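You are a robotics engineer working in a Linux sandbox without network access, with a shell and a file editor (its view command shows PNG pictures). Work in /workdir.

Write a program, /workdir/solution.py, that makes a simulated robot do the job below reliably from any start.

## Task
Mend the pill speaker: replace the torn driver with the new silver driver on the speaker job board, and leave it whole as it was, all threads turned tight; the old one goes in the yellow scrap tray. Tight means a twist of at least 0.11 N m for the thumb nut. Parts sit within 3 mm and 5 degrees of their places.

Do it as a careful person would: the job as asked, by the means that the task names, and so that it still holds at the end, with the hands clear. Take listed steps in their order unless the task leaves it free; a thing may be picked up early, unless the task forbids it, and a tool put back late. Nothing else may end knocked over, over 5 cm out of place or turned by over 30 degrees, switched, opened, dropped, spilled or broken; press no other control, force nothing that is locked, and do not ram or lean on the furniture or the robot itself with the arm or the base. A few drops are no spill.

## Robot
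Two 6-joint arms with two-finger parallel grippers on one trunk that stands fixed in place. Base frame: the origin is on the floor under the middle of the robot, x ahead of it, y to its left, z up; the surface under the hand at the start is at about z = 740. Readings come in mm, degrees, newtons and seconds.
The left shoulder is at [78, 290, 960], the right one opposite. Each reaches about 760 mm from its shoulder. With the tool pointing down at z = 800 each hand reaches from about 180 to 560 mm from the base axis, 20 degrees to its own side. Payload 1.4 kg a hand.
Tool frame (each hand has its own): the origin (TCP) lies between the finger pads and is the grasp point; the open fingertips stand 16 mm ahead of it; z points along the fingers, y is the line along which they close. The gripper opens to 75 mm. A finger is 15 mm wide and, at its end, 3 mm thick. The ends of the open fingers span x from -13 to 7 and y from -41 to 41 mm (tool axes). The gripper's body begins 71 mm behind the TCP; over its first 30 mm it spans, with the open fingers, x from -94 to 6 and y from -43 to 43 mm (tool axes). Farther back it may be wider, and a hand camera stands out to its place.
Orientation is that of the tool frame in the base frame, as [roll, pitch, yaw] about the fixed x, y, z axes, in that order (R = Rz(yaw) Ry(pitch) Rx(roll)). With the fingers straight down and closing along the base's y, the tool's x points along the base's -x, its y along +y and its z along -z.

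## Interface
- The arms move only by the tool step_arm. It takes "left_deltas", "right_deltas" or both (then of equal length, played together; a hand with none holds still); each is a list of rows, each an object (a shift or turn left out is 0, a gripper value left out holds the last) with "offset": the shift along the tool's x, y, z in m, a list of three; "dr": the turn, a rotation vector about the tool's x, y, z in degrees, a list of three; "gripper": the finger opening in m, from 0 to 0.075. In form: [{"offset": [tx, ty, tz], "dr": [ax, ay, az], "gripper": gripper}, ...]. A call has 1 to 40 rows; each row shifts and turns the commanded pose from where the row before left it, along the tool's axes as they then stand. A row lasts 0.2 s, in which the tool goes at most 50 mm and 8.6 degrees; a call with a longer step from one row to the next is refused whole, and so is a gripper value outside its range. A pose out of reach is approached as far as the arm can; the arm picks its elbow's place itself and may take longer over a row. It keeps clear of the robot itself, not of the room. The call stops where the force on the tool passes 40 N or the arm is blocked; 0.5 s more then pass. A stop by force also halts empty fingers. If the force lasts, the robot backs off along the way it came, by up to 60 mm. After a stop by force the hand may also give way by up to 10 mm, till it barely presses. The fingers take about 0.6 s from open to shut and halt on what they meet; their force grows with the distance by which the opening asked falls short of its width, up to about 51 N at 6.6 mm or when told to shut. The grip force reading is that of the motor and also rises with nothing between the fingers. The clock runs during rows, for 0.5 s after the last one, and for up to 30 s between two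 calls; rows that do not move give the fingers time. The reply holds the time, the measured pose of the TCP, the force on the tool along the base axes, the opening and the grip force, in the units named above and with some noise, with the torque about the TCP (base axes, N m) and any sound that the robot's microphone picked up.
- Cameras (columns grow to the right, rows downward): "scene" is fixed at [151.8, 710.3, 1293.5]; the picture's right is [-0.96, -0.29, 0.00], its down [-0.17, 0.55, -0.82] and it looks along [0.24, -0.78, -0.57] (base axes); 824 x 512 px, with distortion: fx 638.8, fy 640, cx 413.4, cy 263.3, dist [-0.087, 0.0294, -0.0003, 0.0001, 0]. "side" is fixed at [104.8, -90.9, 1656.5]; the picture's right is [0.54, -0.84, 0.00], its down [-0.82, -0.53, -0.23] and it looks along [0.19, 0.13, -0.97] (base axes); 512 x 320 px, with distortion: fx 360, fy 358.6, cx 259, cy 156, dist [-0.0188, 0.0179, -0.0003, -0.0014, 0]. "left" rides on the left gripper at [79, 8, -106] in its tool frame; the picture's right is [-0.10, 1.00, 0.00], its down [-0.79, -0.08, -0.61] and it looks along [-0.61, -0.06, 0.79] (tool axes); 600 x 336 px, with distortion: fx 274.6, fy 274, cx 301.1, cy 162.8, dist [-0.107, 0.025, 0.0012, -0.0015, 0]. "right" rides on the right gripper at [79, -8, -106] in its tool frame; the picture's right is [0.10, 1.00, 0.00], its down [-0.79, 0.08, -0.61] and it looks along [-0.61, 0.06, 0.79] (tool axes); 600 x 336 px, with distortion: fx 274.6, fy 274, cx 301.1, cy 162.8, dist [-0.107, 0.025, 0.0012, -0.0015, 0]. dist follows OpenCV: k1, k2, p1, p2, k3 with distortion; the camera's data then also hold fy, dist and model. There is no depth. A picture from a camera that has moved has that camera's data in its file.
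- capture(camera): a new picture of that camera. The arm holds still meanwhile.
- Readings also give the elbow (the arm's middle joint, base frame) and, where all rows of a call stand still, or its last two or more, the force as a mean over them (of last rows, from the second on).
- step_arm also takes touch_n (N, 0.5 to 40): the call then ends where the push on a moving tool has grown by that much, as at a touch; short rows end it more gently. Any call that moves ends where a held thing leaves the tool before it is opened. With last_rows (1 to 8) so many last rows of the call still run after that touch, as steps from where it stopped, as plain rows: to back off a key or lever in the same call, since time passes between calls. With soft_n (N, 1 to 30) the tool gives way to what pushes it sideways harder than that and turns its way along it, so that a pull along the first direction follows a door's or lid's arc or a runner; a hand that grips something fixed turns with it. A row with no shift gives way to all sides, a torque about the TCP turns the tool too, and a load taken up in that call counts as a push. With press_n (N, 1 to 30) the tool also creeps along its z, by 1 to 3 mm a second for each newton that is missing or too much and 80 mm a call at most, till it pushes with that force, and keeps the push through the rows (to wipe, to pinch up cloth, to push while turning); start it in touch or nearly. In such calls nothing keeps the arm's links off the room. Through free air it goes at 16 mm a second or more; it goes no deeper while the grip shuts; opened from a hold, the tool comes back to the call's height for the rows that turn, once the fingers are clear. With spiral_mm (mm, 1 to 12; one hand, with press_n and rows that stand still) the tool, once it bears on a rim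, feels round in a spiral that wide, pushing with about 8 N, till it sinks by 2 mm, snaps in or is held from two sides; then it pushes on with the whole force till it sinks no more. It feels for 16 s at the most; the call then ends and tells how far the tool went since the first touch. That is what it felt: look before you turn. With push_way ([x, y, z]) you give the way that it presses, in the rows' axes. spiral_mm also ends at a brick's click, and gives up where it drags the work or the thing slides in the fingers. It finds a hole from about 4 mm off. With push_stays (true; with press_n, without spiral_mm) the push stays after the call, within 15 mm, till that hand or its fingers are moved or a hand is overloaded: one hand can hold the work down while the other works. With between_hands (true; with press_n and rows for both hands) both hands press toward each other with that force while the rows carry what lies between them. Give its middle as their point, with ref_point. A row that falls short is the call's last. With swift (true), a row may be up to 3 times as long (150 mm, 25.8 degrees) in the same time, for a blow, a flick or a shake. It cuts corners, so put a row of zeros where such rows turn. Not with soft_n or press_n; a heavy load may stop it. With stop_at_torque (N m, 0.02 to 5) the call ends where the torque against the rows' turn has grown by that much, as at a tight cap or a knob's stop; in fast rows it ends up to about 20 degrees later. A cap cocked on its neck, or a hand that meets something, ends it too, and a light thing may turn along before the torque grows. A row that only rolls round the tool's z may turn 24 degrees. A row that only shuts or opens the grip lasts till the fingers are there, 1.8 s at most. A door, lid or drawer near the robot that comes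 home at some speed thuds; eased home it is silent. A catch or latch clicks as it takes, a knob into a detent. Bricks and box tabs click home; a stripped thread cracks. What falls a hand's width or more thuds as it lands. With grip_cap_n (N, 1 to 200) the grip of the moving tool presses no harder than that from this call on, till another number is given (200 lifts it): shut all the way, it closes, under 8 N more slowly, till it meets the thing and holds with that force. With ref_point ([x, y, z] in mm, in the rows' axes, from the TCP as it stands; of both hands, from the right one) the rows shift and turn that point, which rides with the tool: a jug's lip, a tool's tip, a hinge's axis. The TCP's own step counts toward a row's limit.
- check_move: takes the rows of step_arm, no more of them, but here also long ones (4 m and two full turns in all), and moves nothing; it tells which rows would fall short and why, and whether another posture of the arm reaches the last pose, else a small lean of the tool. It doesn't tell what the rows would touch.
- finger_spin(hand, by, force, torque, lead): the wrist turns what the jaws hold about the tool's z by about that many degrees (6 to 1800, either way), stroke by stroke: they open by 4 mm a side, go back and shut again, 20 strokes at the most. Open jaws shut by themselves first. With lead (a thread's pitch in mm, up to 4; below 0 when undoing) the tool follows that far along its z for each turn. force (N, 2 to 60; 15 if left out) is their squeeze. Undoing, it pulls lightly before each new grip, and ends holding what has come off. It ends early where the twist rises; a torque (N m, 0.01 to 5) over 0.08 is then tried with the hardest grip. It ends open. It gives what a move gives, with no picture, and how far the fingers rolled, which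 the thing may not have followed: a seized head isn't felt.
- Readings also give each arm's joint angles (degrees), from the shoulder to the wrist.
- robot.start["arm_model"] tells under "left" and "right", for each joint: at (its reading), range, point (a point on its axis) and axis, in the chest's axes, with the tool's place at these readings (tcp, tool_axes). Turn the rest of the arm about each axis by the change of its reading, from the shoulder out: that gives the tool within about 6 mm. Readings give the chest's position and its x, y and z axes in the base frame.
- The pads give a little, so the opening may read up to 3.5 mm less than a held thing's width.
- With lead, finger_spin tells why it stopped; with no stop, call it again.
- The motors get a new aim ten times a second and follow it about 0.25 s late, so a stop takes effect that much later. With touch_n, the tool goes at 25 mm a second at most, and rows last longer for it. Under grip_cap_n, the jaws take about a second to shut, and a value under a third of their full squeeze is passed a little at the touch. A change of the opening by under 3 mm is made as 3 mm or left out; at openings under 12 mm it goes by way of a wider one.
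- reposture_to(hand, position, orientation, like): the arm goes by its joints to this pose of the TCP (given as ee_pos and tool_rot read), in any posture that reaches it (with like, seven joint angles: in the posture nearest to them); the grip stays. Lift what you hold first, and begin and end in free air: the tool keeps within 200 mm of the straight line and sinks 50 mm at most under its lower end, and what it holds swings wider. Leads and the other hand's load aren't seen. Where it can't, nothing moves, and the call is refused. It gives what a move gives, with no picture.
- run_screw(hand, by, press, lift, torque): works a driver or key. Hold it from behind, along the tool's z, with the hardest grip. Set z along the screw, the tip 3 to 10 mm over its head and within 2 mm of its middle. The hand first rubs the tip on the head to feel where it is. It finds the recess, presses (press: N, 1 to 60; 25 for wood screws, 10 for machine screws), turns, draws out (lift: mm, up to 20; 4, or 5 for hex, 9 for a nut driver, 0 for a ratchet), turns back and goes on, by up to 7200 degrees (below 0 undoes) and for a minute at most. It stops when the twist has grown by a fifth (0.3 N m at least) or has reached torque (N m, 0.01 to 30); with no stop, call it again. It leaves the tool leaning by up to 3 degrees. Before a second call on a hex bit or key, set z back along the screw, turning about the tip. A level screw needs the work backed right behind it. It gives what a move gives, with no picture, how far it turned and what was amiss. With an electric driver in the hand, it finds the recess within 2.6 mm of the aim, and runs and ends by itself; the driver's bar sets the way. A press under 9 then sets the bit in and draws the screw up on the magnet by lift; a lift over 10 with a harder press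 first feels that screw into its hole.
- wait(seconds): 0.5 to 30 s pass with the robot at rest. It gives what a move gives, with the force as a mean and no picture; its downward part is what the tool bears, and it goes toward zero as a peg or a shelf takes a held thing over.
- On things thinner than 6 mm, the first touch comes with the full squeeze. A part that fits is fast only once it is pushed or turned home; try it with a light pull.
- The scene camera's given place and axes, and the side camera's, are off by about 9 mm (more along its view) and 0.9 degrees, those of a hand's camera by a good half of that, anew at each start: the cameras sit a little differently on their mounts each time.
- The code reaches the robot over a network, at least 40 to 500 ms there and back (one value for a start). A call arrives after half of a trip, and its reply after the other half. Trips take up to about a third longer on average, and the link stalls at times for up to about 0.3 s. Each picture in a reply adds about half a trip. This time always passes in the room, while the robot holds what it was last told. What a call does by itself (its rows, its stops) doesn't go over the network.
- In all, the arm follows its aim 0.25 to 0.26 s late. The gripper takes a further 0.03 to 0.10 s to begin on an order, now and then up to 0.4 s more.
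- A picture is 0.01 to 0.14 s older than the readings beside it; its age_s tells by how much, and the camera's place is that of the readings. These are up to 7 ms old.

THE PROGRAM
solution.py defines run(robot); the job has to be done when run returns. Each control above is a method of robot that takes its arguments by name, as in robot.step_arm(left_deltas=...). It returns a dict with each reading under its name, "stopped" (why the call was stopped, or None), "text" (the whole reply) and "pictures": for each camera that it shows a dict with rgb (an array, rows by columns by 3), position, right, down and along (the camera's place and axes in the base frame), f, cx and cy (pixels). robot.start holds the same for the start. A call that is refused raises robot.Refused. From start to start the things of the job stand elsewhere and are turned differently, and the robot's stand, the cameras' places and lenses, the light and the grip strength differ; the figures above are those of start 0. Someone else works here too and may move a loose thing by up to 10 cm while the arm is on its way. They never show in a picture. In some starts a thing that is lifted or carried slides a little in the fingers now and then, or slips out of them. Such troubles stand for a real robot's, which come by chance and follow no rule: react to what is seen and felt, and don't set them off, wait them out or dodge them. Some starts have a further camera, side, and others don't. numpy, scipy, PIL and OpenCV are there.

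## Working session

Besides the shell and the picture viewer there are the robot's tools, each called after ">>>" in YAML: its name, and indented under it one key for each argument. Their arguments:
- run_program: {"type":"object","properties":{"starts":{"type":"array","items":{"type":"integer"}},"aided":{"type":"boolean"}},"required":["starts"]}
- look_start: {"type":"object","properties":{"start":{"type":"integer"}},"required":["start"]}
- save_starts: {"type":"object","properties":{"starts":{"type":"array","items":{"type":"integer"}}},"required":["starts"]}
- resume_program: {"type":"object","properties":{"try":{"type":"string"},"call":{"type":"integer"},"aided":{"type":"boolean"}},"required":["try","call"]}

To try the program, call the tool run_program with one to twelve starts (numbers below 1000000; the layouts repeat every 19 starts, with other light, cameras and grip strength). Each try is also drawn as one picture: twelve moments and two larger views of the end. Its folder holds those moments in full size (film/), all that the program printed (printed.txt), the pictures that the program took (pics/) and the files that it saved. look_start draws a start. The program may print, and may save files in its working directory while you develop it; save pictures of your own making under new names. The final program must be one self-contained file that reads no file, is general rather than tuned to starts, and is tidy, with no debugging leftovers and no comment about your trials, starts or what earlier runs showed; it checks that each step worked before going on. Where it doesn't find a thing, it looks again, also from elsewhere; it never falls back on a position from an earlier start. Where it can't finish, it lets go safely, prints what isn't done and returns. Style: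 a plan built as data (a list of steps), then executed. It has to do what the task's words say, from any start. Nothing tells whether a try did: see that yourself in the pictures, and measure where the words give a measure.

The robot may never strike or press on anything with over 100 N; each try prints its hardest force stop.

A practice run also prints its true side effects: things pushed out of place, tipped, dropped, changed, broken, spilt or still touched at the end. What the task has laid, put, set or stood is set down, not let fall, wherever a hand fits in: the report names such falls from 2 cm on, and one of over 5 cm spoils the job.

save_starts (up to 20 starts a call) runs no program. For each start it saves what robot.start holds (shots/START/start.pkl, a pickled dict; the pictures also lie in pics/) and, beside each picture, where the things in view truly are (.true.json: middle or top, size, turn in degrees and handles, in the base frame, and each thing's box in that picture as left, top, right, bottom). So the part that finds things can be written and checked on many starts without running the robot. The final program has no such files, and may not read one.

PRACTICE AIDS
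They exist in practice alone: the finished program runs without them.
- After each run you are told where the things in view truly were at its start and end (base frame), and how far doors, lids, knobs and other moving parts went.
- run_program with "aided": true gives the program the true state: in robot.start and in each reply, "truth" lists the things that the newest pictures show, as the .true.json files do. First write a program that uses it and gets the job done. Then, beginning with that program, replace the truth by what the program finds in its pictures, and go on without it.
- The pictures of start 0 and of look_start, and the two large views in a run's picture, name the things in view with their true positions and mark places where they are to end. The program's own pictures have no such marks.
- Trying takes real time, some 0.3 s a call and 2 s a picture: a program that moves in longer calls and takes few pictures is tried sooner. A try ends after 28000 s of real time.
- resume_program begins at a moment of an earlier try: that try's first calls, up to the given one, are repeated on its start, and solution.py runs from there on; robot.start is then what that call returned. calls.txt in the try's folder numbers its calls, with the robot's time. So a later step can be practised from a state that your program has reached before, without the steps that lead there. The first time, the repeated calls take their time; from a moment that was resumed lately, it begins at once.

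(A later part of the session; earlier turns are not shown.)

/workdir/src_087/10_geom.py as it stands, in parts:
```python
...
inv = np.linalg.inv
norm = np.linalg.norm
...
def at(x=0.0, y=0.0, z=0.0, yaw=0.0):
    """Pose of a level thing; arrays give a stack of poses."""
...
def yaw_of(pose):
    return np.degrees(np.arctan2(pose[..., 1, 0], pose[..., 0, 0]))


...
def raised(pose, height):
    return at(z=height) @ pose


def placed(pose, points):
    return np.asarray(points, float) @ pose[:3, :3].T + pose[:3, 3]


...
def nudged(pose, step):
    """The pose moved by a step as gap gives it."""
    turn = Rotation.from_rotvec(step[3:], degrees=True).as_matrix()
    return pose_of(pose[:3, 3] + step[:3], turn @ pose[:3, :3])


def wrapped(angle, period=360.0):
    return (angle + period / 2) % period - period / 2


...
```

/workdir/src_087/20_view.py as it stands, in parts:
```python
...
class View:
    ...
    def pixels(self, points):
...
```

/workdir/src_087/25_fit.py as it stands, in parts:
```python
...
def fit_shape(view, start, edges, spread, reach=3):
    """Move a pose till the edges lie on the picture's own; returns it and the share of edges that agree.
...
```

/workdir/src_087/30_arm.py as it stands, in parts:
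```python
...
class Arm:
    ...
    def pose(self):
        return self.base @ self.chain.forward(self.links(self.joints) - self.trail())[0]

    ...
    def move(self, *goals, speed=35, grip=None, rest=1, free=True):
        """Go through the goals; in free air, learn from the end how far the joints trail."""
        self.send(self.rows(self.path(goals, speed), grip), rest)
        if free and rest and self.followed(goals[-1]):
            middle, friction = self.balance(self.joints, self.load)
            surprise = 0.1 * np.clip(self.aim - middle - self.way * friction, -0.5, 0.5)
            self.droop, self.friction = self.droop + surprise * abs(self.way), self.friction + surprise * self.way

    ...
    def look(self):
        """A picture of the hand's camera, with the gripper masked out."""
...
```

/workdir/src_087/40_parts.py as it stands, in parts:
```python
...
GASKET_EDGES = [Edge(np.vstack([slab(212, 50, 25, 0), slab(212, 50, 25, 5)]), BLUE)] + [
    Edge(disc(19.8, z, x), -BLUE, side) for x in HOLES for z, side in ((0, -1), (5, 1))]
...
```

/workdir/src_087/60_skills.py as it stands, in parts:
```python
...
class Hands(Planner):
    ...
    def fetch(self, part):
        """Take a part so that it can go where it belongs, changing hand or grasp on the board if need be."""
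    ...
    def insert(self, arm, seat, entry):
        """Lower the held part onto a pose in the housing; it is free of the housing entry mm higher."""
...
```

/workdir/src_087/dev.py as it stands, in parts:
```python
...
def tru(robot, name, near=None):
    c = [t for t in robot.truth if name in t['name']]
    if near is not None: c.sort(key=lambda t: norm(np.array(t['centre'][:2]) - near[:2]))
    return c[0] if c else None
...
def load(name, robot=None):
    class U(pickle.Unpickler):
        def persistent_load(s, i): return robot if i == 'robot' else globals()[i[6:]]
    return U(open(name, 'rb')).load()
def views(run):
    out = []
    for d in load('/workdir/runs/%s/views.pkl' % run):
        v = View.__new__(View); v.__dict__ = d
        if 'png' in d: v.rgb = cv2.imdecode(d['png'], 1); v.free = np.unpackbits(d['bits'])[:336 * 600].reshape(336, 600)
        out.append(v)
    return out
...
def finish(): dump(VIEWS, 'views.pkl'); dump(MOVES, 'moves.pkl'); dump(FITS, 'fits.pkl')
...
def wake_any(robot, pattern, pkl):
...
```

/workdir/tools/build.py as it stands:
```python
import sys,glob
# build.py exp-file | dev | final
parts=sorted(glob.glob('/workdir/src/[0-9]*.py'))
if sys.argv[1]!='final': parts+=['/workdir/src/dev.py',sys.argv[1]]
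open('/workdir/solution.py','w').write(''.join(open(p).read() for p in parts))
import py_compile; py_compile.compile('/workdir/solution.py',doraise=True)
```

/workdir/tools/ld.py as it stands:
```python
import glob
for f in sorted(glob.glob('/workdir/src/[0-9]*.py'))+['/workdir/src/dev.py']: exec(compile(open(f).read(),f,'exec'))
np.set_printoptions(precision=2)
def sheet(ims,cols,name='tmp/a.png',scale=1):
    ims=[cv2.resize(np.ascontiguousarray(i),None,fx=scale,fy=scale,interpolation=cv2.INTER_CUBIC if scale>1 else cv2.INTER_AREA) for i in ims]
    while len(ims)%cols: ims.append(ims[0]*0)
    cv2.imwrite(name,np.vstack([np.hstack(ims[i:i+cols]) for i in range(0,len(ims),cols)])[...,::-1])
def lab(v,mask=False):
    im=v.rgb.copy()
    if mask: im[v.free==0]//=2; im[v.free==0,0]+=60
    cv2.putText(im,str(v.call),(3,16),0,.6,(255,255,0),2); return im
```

```bash
cd /workdir && cat runs/08[89]*/rub.txt
```

```text
trial 0
  in h 2.5 [786.0, 792.0] 0 hous [272.0, 167.0] -88.0 F [-1.0, 0.7, 5.7]
  r3.5 h 2.1 [785.0, 793.0] 1 hous [272.0, 167.0] -88.0 F [-0.9, 2.4, 5.8]
  r3.5 h 2.2 [785.0, 793.0] 1 hous [272.0, 167.0] -88.0 F [-1.5, 3.1, 5.1]
  r2.0 h 2.0 [785.0, 793.0] 1 hous [272.0, 167.0] -88.0 F [-2.6, 3.5, 5.7]
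  free h 46.8 [785.0, 792.0] 3 hous [272.0, 167.0] -88.0 F [-0.1, -0.1, -1.6]
trial 1
  in h 2.6 [786.0, 793.0] 1 hous [273.0, 167.0] -88.0 F [-0.2, 0.7, 5.1]
  r3.5 h 2.0 [785.0, 794.0] 1 hous [273.0, 167.0] -88.0 F [-1.7, 2.8, 4.5]
  r3.5 h 1.7 [785.0, 793.0] 1 hous [273.0, 167.0] -88.0 F [-2.9, 3.2, 5.0]
  r2.0 h 2.0 [785.0, 793.0] 1 hous [273.0, 167.0] -88.0 F [-0.3, 1.8, 5.6]
  free h 44.3 [785.0, 793.0] 1 hous [273.0, 167.0] -88.0 F [-0.2, 0.2, -2.5]
trial 2
  in h 1.0 [785.0, 791.0] 0 hous [273.0, 167.0] -88.0 F [0.8, -0.7, 2.8]
  r3.5 h 0.7 [785.0, 790.0] 0 hous [273.0, 167.0] -88.0 F [-1.9, 4.0, 3.3]
  r3.5 h 0.5 [785.0, 790.0] 0 hous [273.0, 167.0] -88.0 F [-1.9, 3.6, 3.2]
  r2.0 h 0.4 [785.0, 790.0] 0 hous [273.0, 167.0] -88.0 F [-2.3, 3.6, 3.1]
  free h 45.1 [785.0, 790.0] 0 hous [273.0, 167.0] -88.0 F [0.3, 0.8, -1.6]
trial 0
  in h 2.3 [787.0, 792.0] 1 hous [369.0, -81.0] -87.0 F [0.0, -1.2, 6.7]
  r3.5 h 2.7 [787.0, 793.0] 1 hous [369.0, -81.0] -87.0 F [2.8, 4.4, 3.2]
  r3.5 h 2.3 [787.0, 792.0] 1 hous [369.0, -81.0] -87.0 F [3.7, 4.3, 2.5]
  r2.0 h 2.2 [787.0, 792.0] 1 hous [369.0, -81.0] -87.0 F [3.9, 4.0, 3.1]
  free h 49.5 [787.0, 792.0] 0 hous [369.0, -81.0] -87.0 F [-0.9, -0.1, -2.5]
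trial 1
  in h 1.9 [787.0, 792.0] 1 hous [369.0, -81.0] -87.0 F [-0.6, -0.8, 7.1]
  r3.5 h 2.5 [787.0, 792.0] 1 hous [369.0, -81.0] -87.0 F [4.0, 4.5, 3.6]
  r3.5 h 2.5 [787.0, 792.0] 1 hous [369.0, -81.0] -87.0 F [3.6, 3.9, 2.8]
  r2.0 h 2.8 [786.0, 793.0] 1 hous [369.0, -81.0] -87.0 F [2.9, 4.2, 3.3]
  free h 47.5 [787.0, 792.0] 0 hous [369.0, -81.0] -87.0 F [0.2, 1.0, -2.2]
trial 2
  in h 1.7 [787.0, 792.0] 0 hous [369.0, -81.0] -87.0 F [0.5, 0.0, 4.0]
  r3.5 h 1.8 [785.0, 793.0] 1 hous [369.0, -81.0] -87.0 F [3.6, 3.9, 2.8]
  r3.5 h 1.6 [785.0, 793.0] 1 hous [369.0, -81.0] -87.0 F [3.3, 3.9, 2.4]
  r2.0 h 1.7 [785.0, 793.0] 1 hous [369.0, -81.0] -87.0 F [4.3, 4.4, 2.8]
  free h 47.6 [785.0, 793.0] 1 hous [369.0, -81.0] -87.0 F [0.2, 0.0, -1.4]
```

```bash
cd /workdir && cat > tools/t65.py <<'E'
exec(open('tools/ld.py').read())
np.set_printoptions(precision=1,suppress=True)
for pat in sys.argv[1:]:
  for d in sorted(glob.glob('runs/%s*'%pat)):
    try: F=load(d+'/fits.pkl'); V=load(d+'/views.pkl')
    except Exception: continue
    cs=[f['call'] for f in F if f['name']=='gasket' and f['a'] and f['a'][0]==(3,3,2,2,2,3)]
    if not cs: continue
    def rel(v):
        h=[x for x in v['truth'] if 'housing' in x['name']]
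        if not h: return None
        H=inv(at(*h[0]['centre'],h[0]['yaw']))
        ds=sorted([np.r_[placed(H,x['centre'])[:2],wrapped(x['yaw']-h[0]['yaw'],90)] for x in v['truth'] if x['name'].endswith('driver') and abs(x['centre'][2]-775)<2 and norm(placed(H,x['centre'])[:2])<56],key=lambda p:p[0])
        return np.array(ds) if len(ds)==2 else None
    R=[(v['call'],rel(v)) for v in V]; R=[r for r in R if r[1] is not None]
    t=[x for v in V if v['call']==cs[0] for x in v['truth'] if 'gasket' in x['name']][0]
    a=np.mean([r[1] for r in R if r[0]<cs[0]-110],0); b=np.mean([r[1] for r in R if cs[0]-28<r[0]<cs[0]],0); c=np.mean([r[1] for r in R if r[0]>=cs[0]][:3],0)
    print(d[5:],'first',a[:,:2].ravel(),'before',b.ravel(),'after',c[:,:2].ravel(),'span %.1f'%(c[1,0]-c[0,0]),t['centre'][2],t['tilt'])
E
python tools/t65.py 075 081 087 2>&1 | grep -v -i warn
```

```text
075_start38 first [-47.8   0.3  48.1  -0.3] before [-48.3  -0.7   1.   47.1   1.4   0. ] after [-47.3   0.4  48.    0.8] span 95.3 787.0 0
075_start42 first [-48.    0.3  48.    0.1] before [-48.   1.   0.  48.   0.   0.] after [-48.   1.  48.  -1.] span 96.0 789.0 3
075_start44 first [-47.8   0.3  48.    0.6] before [-48.1   0.8   0.   48.8   0.5   1. ] after [-47.8  -0.2  47.8   0.2] span 95.6 787.0 0
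075_start45 first [-48.    0.4  48.1   0.4] before [-48.1  -0.4   0.   48.1   0.4   0. ] after [-47.   -1.3  48.1   0.4] span 95.1 787.0 0
075_start46 first [-48.    0.4  47.8   0.1] before [-47.3   0.4  -1.   48.3  -0.1   0. ] after [-47.3   0.4  48.3  -0.1] span 95.6 787.0 0
075_start47 first [-47.7   0.1  48.2   0. ] before [-47.8   1.5   0.   48.5  -0.3   0. ] after [-47.8   1.5  48.5  -0.3] span 96.3 789.0 3
075_start49 first [-48.2   0.6  47.8   0.3] before [-48.   -1.2   0.   47.    0.2   0. ] after [-48.   -1.2  47.    0.2] span 95.0 787.0 0
075_start53 first [-47.8   0.4  48.1   0.3] before [-48.    0.2  -1.   49.   -1.1  -1. ] after [-48.   -0.8  48.   -1.2] span 96.0 787.0 0
075_start56 first [-48.    0.7  48.    0.3] before [-48.   -1.2   0.   48.   -0.8   0. ] after [-48.   -1.2  48.    0.2] span 96.0 787.0 0
081_start57 first [-48.2   0.2  47.7   0.2] before [-48.4   0.6   0.   48.2   0.3   0. ] after [-48.   -0.8  48.    0.8] span 96.1 790.0 0
081_start58 first [-47.9  -0.   48.2   0.3] before [-48.5  -0.6  -1.   47.7   0.4   0. ] after [-48.5  -0.6  47.5   0.3] span 96.0 787.0 0
081_start59 first [-48.    0.3  48.    0.2] before [-48.    0.2   0.   48.    0.8   0. ] after [-48.    0.2  48.    0.8] span 96.0 787.0 0
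081_start60 first [-48.1   0.2  47.9   0.3] before [-48.3  -0.7   0.   47.3   0.5   1. ] after [-48.3   0.1  48.    0.8] span 96.3 789.0 3
081_start62 first [-48.    0.2  48.    0.2] before [-48.    0.8   0.   48.    1.2   0. ] after [-47.   -0.4  48.    0.3] span 95.1 789.0 3
081_start63 first [-47.9   0.1  47.8   0. ] before [-48.5   0.3  -1.   47.3   0.5   0. ] after [-48.3  -0.7  48.3   0.7] span 96.5 789.0 3
081_start65 first [-48.2   0.2  47.9   0. ] before [-47.9   0.2   1.   47.9  -0.2   1. ] after [-47.9   0.2  47.9  -0.2] span 95.8 790.0 0
081_start66 first [-47.9   0.4  48.    0.2] before [-47.8   0.7   1.   48.8  -0.4   0. ] after [-48.1   1.6  47.5   0.3] span 95.6 789.0 3
081_start67 first [-48.   -0.   47.8   0.3] before [-47.8  -0.8  -1.   48.3  -0.1   0. ] after [-48.1  -1.   48.1   0.2] span 96.3 789.0 1
081_start70 first [-48.    0.4  48.1   0.4] before [-48.1   0.    0.   48.5   0.1   0. ] after [-48.1   0.   48.1  -0. ] span 96.1 789.0 1
081_start73 first [-47.8   0.2  48.    0.3] before [-47.1  -0.2  -1.   48.   -0.5   0. ] after [-47.1  -0.5  48.   -0.5] span 95.1 790.0 0
087_start74 first [-47.9   0.5  48.1   0.2] before [-48.    0.8   1.   48.    1.2   1. ] after [-48.    0.7  48.   -0.7] span 96.0 789.0 3
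087_start75 first [-48.1   0.3  48.    0.4] before [-48.    0.8   0.   48.    1.2   0. ] after [-48.    0.8  48.    0.2] span 96.0 789.0 3
087_start76 first [-48.    0.1  48.1   0.5] before [-48.3   0.1   0.   48.    0.8   1. ] after [-48.1   0.   48.1  -0. ] span 96.1 789.0 1
087_start77 first [-48.    0.4  48.    0.4] before [-47.   -0.2   0.   48.    0.2  -1. ] after [-47.    0.8  48.    0.2] span 95.0 789.0 3
087_start79 first [-48.1   0.1  48.   -0. ] before [-48.2  -1.5   0.   47.5   0.3   0. ] after [-47.3  -0.5  48.3   0.7] span 95.6 789.0 2
087_start80 first [-48.   -0.2  48.    0.4] before [-47.   -0.4  -1.   49.   -1.7  -1. ] after [-47.   -0.4  49.   -0.7] span 96.0 790.0 0
087_start81 first [-48.    0.3  48.    0.4] before [-48.   -0.3   0.   48.   -0.7   0. ] after [-48.1  -1.3  48.   -0.7] span 96.1 789.0 3
087_start82 first [-47.9   0.2  48.    0.1] before [-48.5   0.3  -1.   47.3   0.5   0. ] after [-47.5   0.5  48.3   0.7] span 95.8 789.0 3
087_start83 first [-47.6   0.7  47.9   0.7] before [-48.   -1.5   0.   48.    0.5   0. ] after [-48.   -1.5  48.    0.5] span 96.0 789.0 1
087_start84 first [-48.    0.1  48.    0.2] before [-48.1  -0.5   0.   48.   -0.5   0. ] after [-48.1  -0.5  48.   -0.5] span 96.1 790.0 0
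087_start85 first [-48.    0.6  48.1   0.5] before [-48.8   0.4   1.   47.3   1.3   0. ] after [-47.5   0.5  48.3   0.7] span 95.8 789.0 3
```

```bash
cd /workdir && python - <<'E'
exec(open('tools/ld.py').read())
ims=[]
for r in ('087_start80','087_start84','087_start82','075_start44'):
    F=load('runs/%s/fits.pkl'%r); V={v.call:v for v in views(r)}
    f=[f for f in F if f['name']=='gasket' and f['a'] and f['a'][0]==(3,3,2,2,2,3)][0]
    g=[f for f in F if f['name']=='new driver' and f['a'] and f['a'][0]==(3,3,2,2,2,3)][0]
    ims+= [lab(V[g['call']])[:260,100:500],lab(V[f['call']])[:260,100:500]]
sheet(ims,2,scale=2)
E
```

```text
(no output)
```

View /workdir/tmp/a.png

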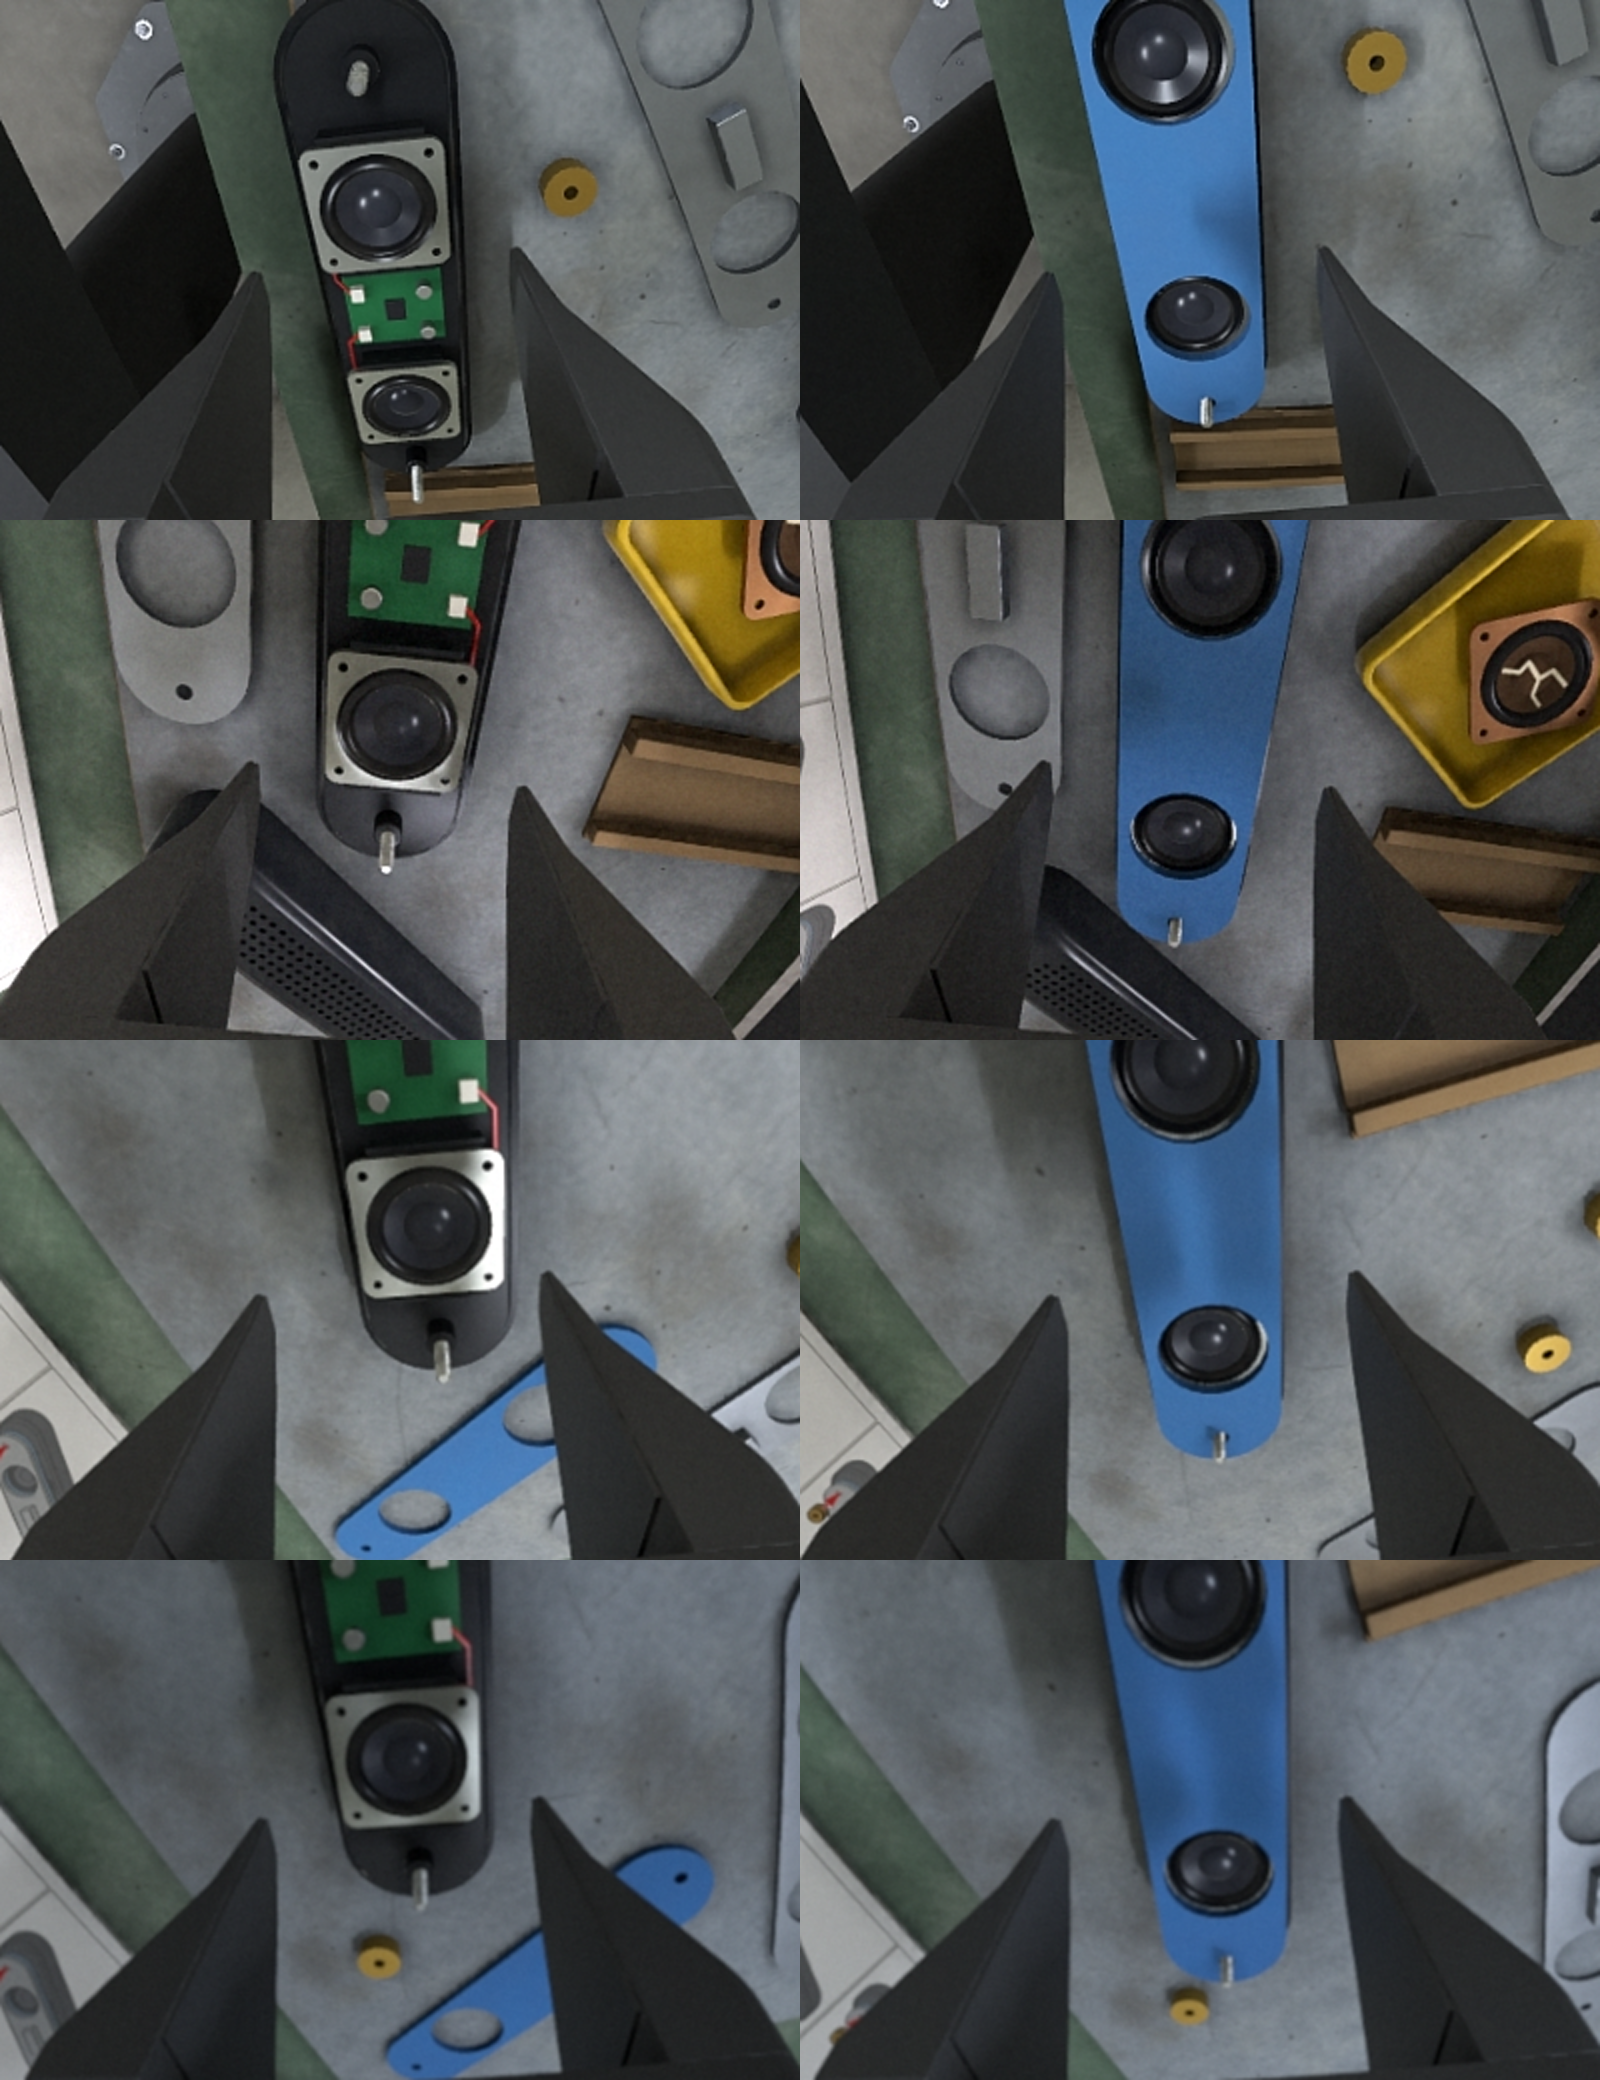

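```bash
cd /workdir; cat > exp/e42.py <<'E'
def pat(ax, ay, aw, roll, n=120, k=1.0):
    t = np.arange(n) * k
    p = at(ax * np.sin(0.71 * t), ay * np.sin(0.27 * t), 0, aw * np.sin(0.45 * t))
    return np.array([q @ nudged(np.eye(4), np.array([0, 0, 0, -roll * np.sin(0.27 * s), 0, 0])) for q, s in zip(p, t)])
PATS = {'L3': (pat(2, 2, 1.2, 0), 3), 'L6': (pat(2.5, 2.5, 1.5, 0), 6), 'R3': (pat(2, 2, 1.2, 3), 3), 'S3': (pat(1.3, 1.3, 0.8, 0), 3)}
def run(robot):
    b = wake_any(robot, '087*', 's12'); part = b.parts['gasket']; self = b
    out = open('rub.txt', 'w'); rng = np.random.default_rng(1)
    def state():
        arm.look(); g = tru(b.robot, 'gasket'); ok = g['foot_top_z'][1] <= 790
        print(' %.1f/%d%s' % (height(), g['foot_top_z'][1] - 790, '*' if ok else ''), end='', file=out, flush=True); return ok
    try:
        way = b.fetch(part)
        arm, seat = way.arm, part.seat @ at(yaw=90 * round(yaw_of(inv(self.speaker.pose @ part.seat) @ way.pose) / 90))
        b.insert(arm, seat, part.entry)
        def height(): return arm.pose[2, 3] - (self.speaker.pose @ seat @ inv(part.held))[2, 3]
        for trial in range(5):
          err = at(*rng.uniform(-1.2, 1.2, 2), 0, rng.uniform(-.5, .5))
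          for name, (poses, press) in PATS.items():
            mid = self.speaker.pose @ seat @ err; h = tru(b.robot, 'housing')
            print('\n', trial, name, h['centre'][:2], h['yaw'], end='', file=out)
            arm.load[2] = 0; arm.move(raised(mid, 7) @ inv(part.held), speed=3, free=False, rest=0)
            arm.load[2] = -press; arm.move(raised(mid @ at(2, -2), 5) @ inv(part.held), mid @ at(2, -2) @ inv(part.held), speed=3, free=False)
            state()
            for k in range(0, 120, 20):
                arm.move(*mid @ poses[k:k + 20] @ inv(part.held), speed=9, free=False, rest=0)
                if state(): break
    finally: finish()
E
python tools/build.py exp/e42.py
```

```text
(no output)
```

>>> resume_program:
  try: "087_start84"
  call: 363
  aided: true

```text
start 84: the program ran to its end; ended at 1390 s after 268 calls; force stops 0; side effects: pill gasket is still touched; picture: runs/090_start84/film.png
truly, at the start (base frame, mm): pill speaker housing middle [415.0, 34.0, 776.0], turned -79.0 degrees; silver driver middle [354.0, 247.0, 762.0], turned 63.0 degrees; pill speaker grille middle [415.0, 34.0, 790.0], turned -79.0 degrees; yellow scrap tray top [250.0, -116.0, 753.0], turned 54.0 degrees; scrap tray middle [250.0, -116.0, 759.0], turned -126.0 degrees; speaker job board middle [312.0, -7.0, 744.0], turned -89.0 degrees; parts rest middle [217.0, -8.0, 756.0], turned -89.0 degrees; solder reel middle [181.0, -390.0, 754.0], turned -85.0 degrees; speaker leaflet middle [613.0, -61.0, 873.0], turned -95.0 degrees; solder reel middle [181.0, -476.0, 754.0], turned -94.0 degrees; wooden caddy middle [421.0, -480.0, 762.0], turned -90.0 degrees; blue cloth middle [597.0, 334.0, 762.0], its own corners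 [[616.0, 272.0, 741.0], [536.0, 241.0, 758.0], [568.0, 397.0, 741.0], [738.0, 289.0, 760.0]], 19% lying open
truly, at the end (base frame, mm): pill speaker housing middle [369.0, -80.0, 776.0], turned -87.0 degrees; silver driver middle [367.0, -32.0, 774.0], turned 93.0 degrees; silver driver middle [372.0, -128.0, 774.0], turned -87.0 degrees; driver gasket middle [369.0, -79.0, 790.0], turned -87.0 degrees; clamp plate middle [447.0, -112.0, 755.0], turned -90.0 degrees; thumb nut middle [279.0, -216.0, 754.0], turned 177.0 degrees; thumb nut middle [416.0, -315.0, 754.0], turned 78.0 degrees; pill speaker grille middle [372.0, 114.0, 768.0], turned -45.0 degrees; torn driver middle [253.0, -114.0, 766.0], turned -156.0 degrees; yellow scrap tray top [251.0, -116.0, 753.0], turned 54.0 degrees; speaker job board middle [312.0, -7.0, 744.0], turned -89.0 degrees; scrap tray middle [251.0, -116.0, 759.0], turned -126.0 degrees; parts rest middle [217.0, -8.0, 756.0], turned -89.0 degrees; speaker leaflet middle [613.0, -61.0, 873.0], turned -95.0 degrees; solder reel middle [181.0, -390.0, 754.0], turned -85.0 degrees; blue cloth middle [597.0, 334.0, 762.0], its own corners [[616.0, 272.0, 741.0], [536.0, 241.0, 758.0], [568.0, 397.0, 741.0], [738.0, 289.0, 760.0]], 19% lying open
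woke 087_start84 363 0.5
```

>>> resume_program:
  try: "087_start80"
  call: 358
  aided: true

```text
start 80: the program ran to its end; ended at 1386 s after 243 calls; force stops 0; side effects: pill gasket is still touched; picture: runs/091_start80/film.png
truly, at the start (base frame, mm): pill speaker housing middle [508.0, 34.0, 776.0], turned -96.0 degrees; silver driver middle [382.0, 114.0, 762.0], turned 41.0 degrees; pill speaker grille middle [508.0, 34.0, 790.0], turned -96.0 degrees; yellow scrap tray top [411.0, -195.0, 753.0], turned -60.0 degrees; parts rest middle [310.0, -5.0, 756.0], turned -91.0 degrees; scrap tray middle [411.0, -195.0, 759.0], turned 120.0 degrees; speaker job board middle [405.0, -7.0, 744.0], turned -91.0 degrees; solder reel middle [281.0, -390.0, 754.0], turned -85.0 degrees; solder reel middle [281.0, -476.0, 754.0], turned -94.0 degrees
truly, at the end (base frame, mm): pill speaker housing middle [274.0, 168.0, 776.0], turned -88.0 degrees; silver driver middle [272.0, 216.0, 774.0], turned -88.0 degrees; silver driver middle [276.0, 120.0, 775.0], turned -88.0 degrees; driver gasket middle [274.0, 167.0, 789.0], turned -88.0 degrees; clamp plate middle [406.0, 218.0, 755.0], turned -61.0 degrees; thumb nut middle [443.0, 283.0, 754.0], turned 47.0 degrees; thumb nut middle [343.0, 203.0, 754.0], turned 69.0 degrees; pill speaker grille middle [527.0, 144.0, 768.0], turned -90.0 degrees; torn driver middle [411.0, -192.0, 766.0], turned -60.0 degrees; yellow scrap tray top [411.0, -195.0, 753.0], turned -60.0 degrees; parts rest middle [311.0, -5.0, 756.0], turned -91.0 degrees; solder reel middle [281.0, -390.0, 754.0], turned -85.0 degrees; speaker job board middle [406.0, -6.0, 744.0], turned -91.0 degrees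; solder reel middle [281.0, -476.0, 754.0], turned -94.0 degrees; scrap tray middle [411.0, -195.0, 759.0], turned 120.0 degrees; flux tin middle [281.0, -560.0, 755.0], turned -90.0 degrees
woke 087_start80 358 0.4
```

```bash
cd /workdir && cat runs/09[01]*/rub.txt
```

```text
 0 L3 [369.0, -81.0] -87.0 1.0/3 1.0/3 1.4/3 1.2/3 0.7/3 0.7/3 1.1/3
 0 L6 [369.0, -81.0] -87.0 -0.7/0* -1.1/0*
 0 R3 [369.0, -81.0] -87.0 0.5/3 0.7/3 0.6/3 0.5/3 0.7/4 1.1/4 1.0/4
 0 S3 [369.0, -81.0] -87.0 0.4/3 0.7/2 0.1/3 0.7/3 0.3/3 0.2/3 0.8/3
 1 L3 [369.0, -81.0] -87.0 0.3/2 0.3/3 0.5/3 -0.6/1 -0.8/1 -1.0/0*
 1 L6 [369.0, -80.0] -87.0 -0.1/2 0.3/2 -0.2/3 -0.4/3 -0.5/3 -1.7/0*
 1 R3 [369.0, -80.0] -87.0 -2.0/0* -1.2/2 -1.0/1 -1.8/0*
 1 S3 [369.0, -80.0] -87.0 -1.1/3 -0.9/3 -0.9/2 -0.1/3 -1.0/3 -0.3/3 -0.4/3
 2 L3 [369.0, -80.0] -87.0 -0.9/2 -0.7/2 -0.7/3 -0.6/3 -0.8/3 -1.2/3 -0.6/3
 2 L6 [369.0, -80.0] -87.0 -2.6/0* -2.8/0*
 2 R3 [369.0, -80.0] -87.0 -1.4/2 -1.1/4 -1.2/3 -1.4/3 -1.3/4 -0.7/4 -0.7/4
 2 S3 [369.0, -80.0] -87.0 -1.7/3 -1.5/3 -1.7/3 -0.9/3 -1.6/3 -0.8/3 -1.2/3
 3 L3 [369.0, -80.0] -87.0 -2.9/0* -2.5/0*
 3 L6 [369.0, -80.0] -87.0 -3.2/0* -3.3/0*
 3 R3 [369.0, -80.0] -87.0 -3.0/0* -2.4/2 -2.6/2 -3.0/0*
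 3 S3 [369.0, -80.0] -87.0 -2.2/3 -1.8/3 -1.8/3 -1.8/2 -2.0/3 -1.5/2 -1.5/3
 4 L3 [369.0, -80.0] -87.0 -1.1/3 -1.0/3 -0.7/3 -0.7/2 -1.3/3 -0.8/4 -0.8/2
 4 L6 [369.0, -80.0] -87.0 -2.4/3 -2.6/3 -2.1/3 -2.5/3 -3.2/3 -2.9/3 -2.4/3
 4 R3 [369.0, -80.0] -87.0 -2.8/3 -1.8/4 -3.3/1 -3.4/1 -2.6/3 -2.1/3 -2.7/2
 4 S3 [369.0, -80.0] -87.0 -1.9/2 -1.8/3 -1.9/3 -1.3/3 -1.9/3 -1.5/3 -1.6/3
 0 L3 [272.0, 167.0] -88.0 2.8/3 2.6/2 2.8/3 2.6/3 2.5/3 2.8/3 2.2/2
 0 L6 [272.0, 167.0] -88.0 2.5/2 2.0/2 2.1/2 1.8/2 2.1/2 1.6/2 1.8/2
 0 R3 [272.0, 167.0] -88.0 1.7/2 0.9/4 0.9/4 0.5/3 1.0/3 0.2/2 -0.2/1
 0 S3 [272.0, 167.0] -88.0 1.5/2 1.2/2 1.2/2 1.5/2 1.1/2 1.4/3 1.6/3
 1 L3 [273.0, 167.0] -88.0 1.5/4 1.1/2 1.3/2 1.1/2 1.1/2 1.1/3 1.0/2
 1 L6 [273.0, 168.0] -88.0 1.4/2 0.9/2 0.8/2 0.9/2 1.1/2 1.0/2 0.7/2
 1 R3 [274.0, 168.0] -88.0 0.6/2 0.5/4 0.4/3 0.4/2 0.5/3 0.6/4 0.4/3
 1 S3 [274.0, 168.0] -88.0 0.6/3 0.5/2 -1.5/0*
 2 L3 [274.0, 168.0] -88.0 0.3/2 0.6/3 0.4/2 -1.8/0*
 2 L6 [274.0, 168.0] -88.0 -2.0/0* -1.9/0*
 2 R3 [274.0, 168.0] -88.0 0.1/2 -0.2/4 0.7/5 0.2/2 0.4/3 0.3/5 0.2/3
 2 S3 [274.0, 168.0] -88.0 0.3/2 -0.2/2 -2.0/0*
 3 L3 [274.0, 168.0] -88.0 -1.8/0* -2.0/0*
 3 L6 [274.0, 168.0] -88.0 -0.6/2 -0.9/3 -0.8/2 -2.1/0*
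 3 R3 [274.0, 168.0] -88.0 -2.0/0* -1.6/2 -1.6/2 -2.0/1 -1.4/2 -1.2/3 -1.8/2
 3 S3 [273.0, 168.0] -88.0 -0.5/2 -1.3/3 -2.2/0*
 4 L3 [273.0, 168.0] -88.0 -1.1/2 -1.2/3 -2.2/0*
 4 L6 [274.0, 168.0] -88.0 -2.5/0* -2.7/0*
 4 R3 [274.0, 168.0] -88.0 -0.7/2 -1.8/2 -1.8/2 -2.5/0*
 4 S3 [274.0, 168.0] -88.0 -1.0/3 -1.7/2 -1.6/2 -1.1/2 -1.6/3 -1.6/3 -1.4/3
```

```bash
cd /workdir; cat > tools/t66.py <<'E'
exec(open('tools/ld.py').read())
np.set_printoptions(precision=1,suppress=True,floatmode='fixed',sign=' ')
r=sys.argv[1]; F=load('runs/%s/fits.pkl'%r); V=views(r); D={v.call:v for v in V}
f=[f for f in F if f['name']=='gasket'][-1]; held=inv(D[f['call']].tool)@f['pose']
V=[v for v in V if v.call>f['call']][int(sys.argv[2]):int(sys.argv[3])]
ims=[]
for v in V:
    g,ag=fit_shape(v,v.tool@held,GASKET_EDGES,(1,1,2,1,2,1),5); held=inv(v.tool)@g
    c=placed(inv(g),v.pose[:3,3]); s=np.sign(c[0]); g=g@at(yaw=0 if s>0 else 180)
    t=[x for x in v.truth if 'gasket' in x['name']][0]
    x,y=np.meshgrid(np.arange(78,20,-.2),np.arange(27,-27,-.2),indexing='ij')
    im=cv2.remap(v.rgb,v.pixels(placed(g,np.stack([x,y,0*x],-1))).astype(np.float32),None,cv2.INTER_CUBIC)
    im=(255*(im/255.)**.6).astype(np.uint8)
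    cv2.putText(im,'%d %s t%d'%(v.call,t['foot_top_z'],t['tilt']),(2,14),0,.5,(255,255,0),1); ims.append(im)
sheet(ims,7)
E
python tools/t66.py 091_start80 0 28
```

```text
(no output)
```

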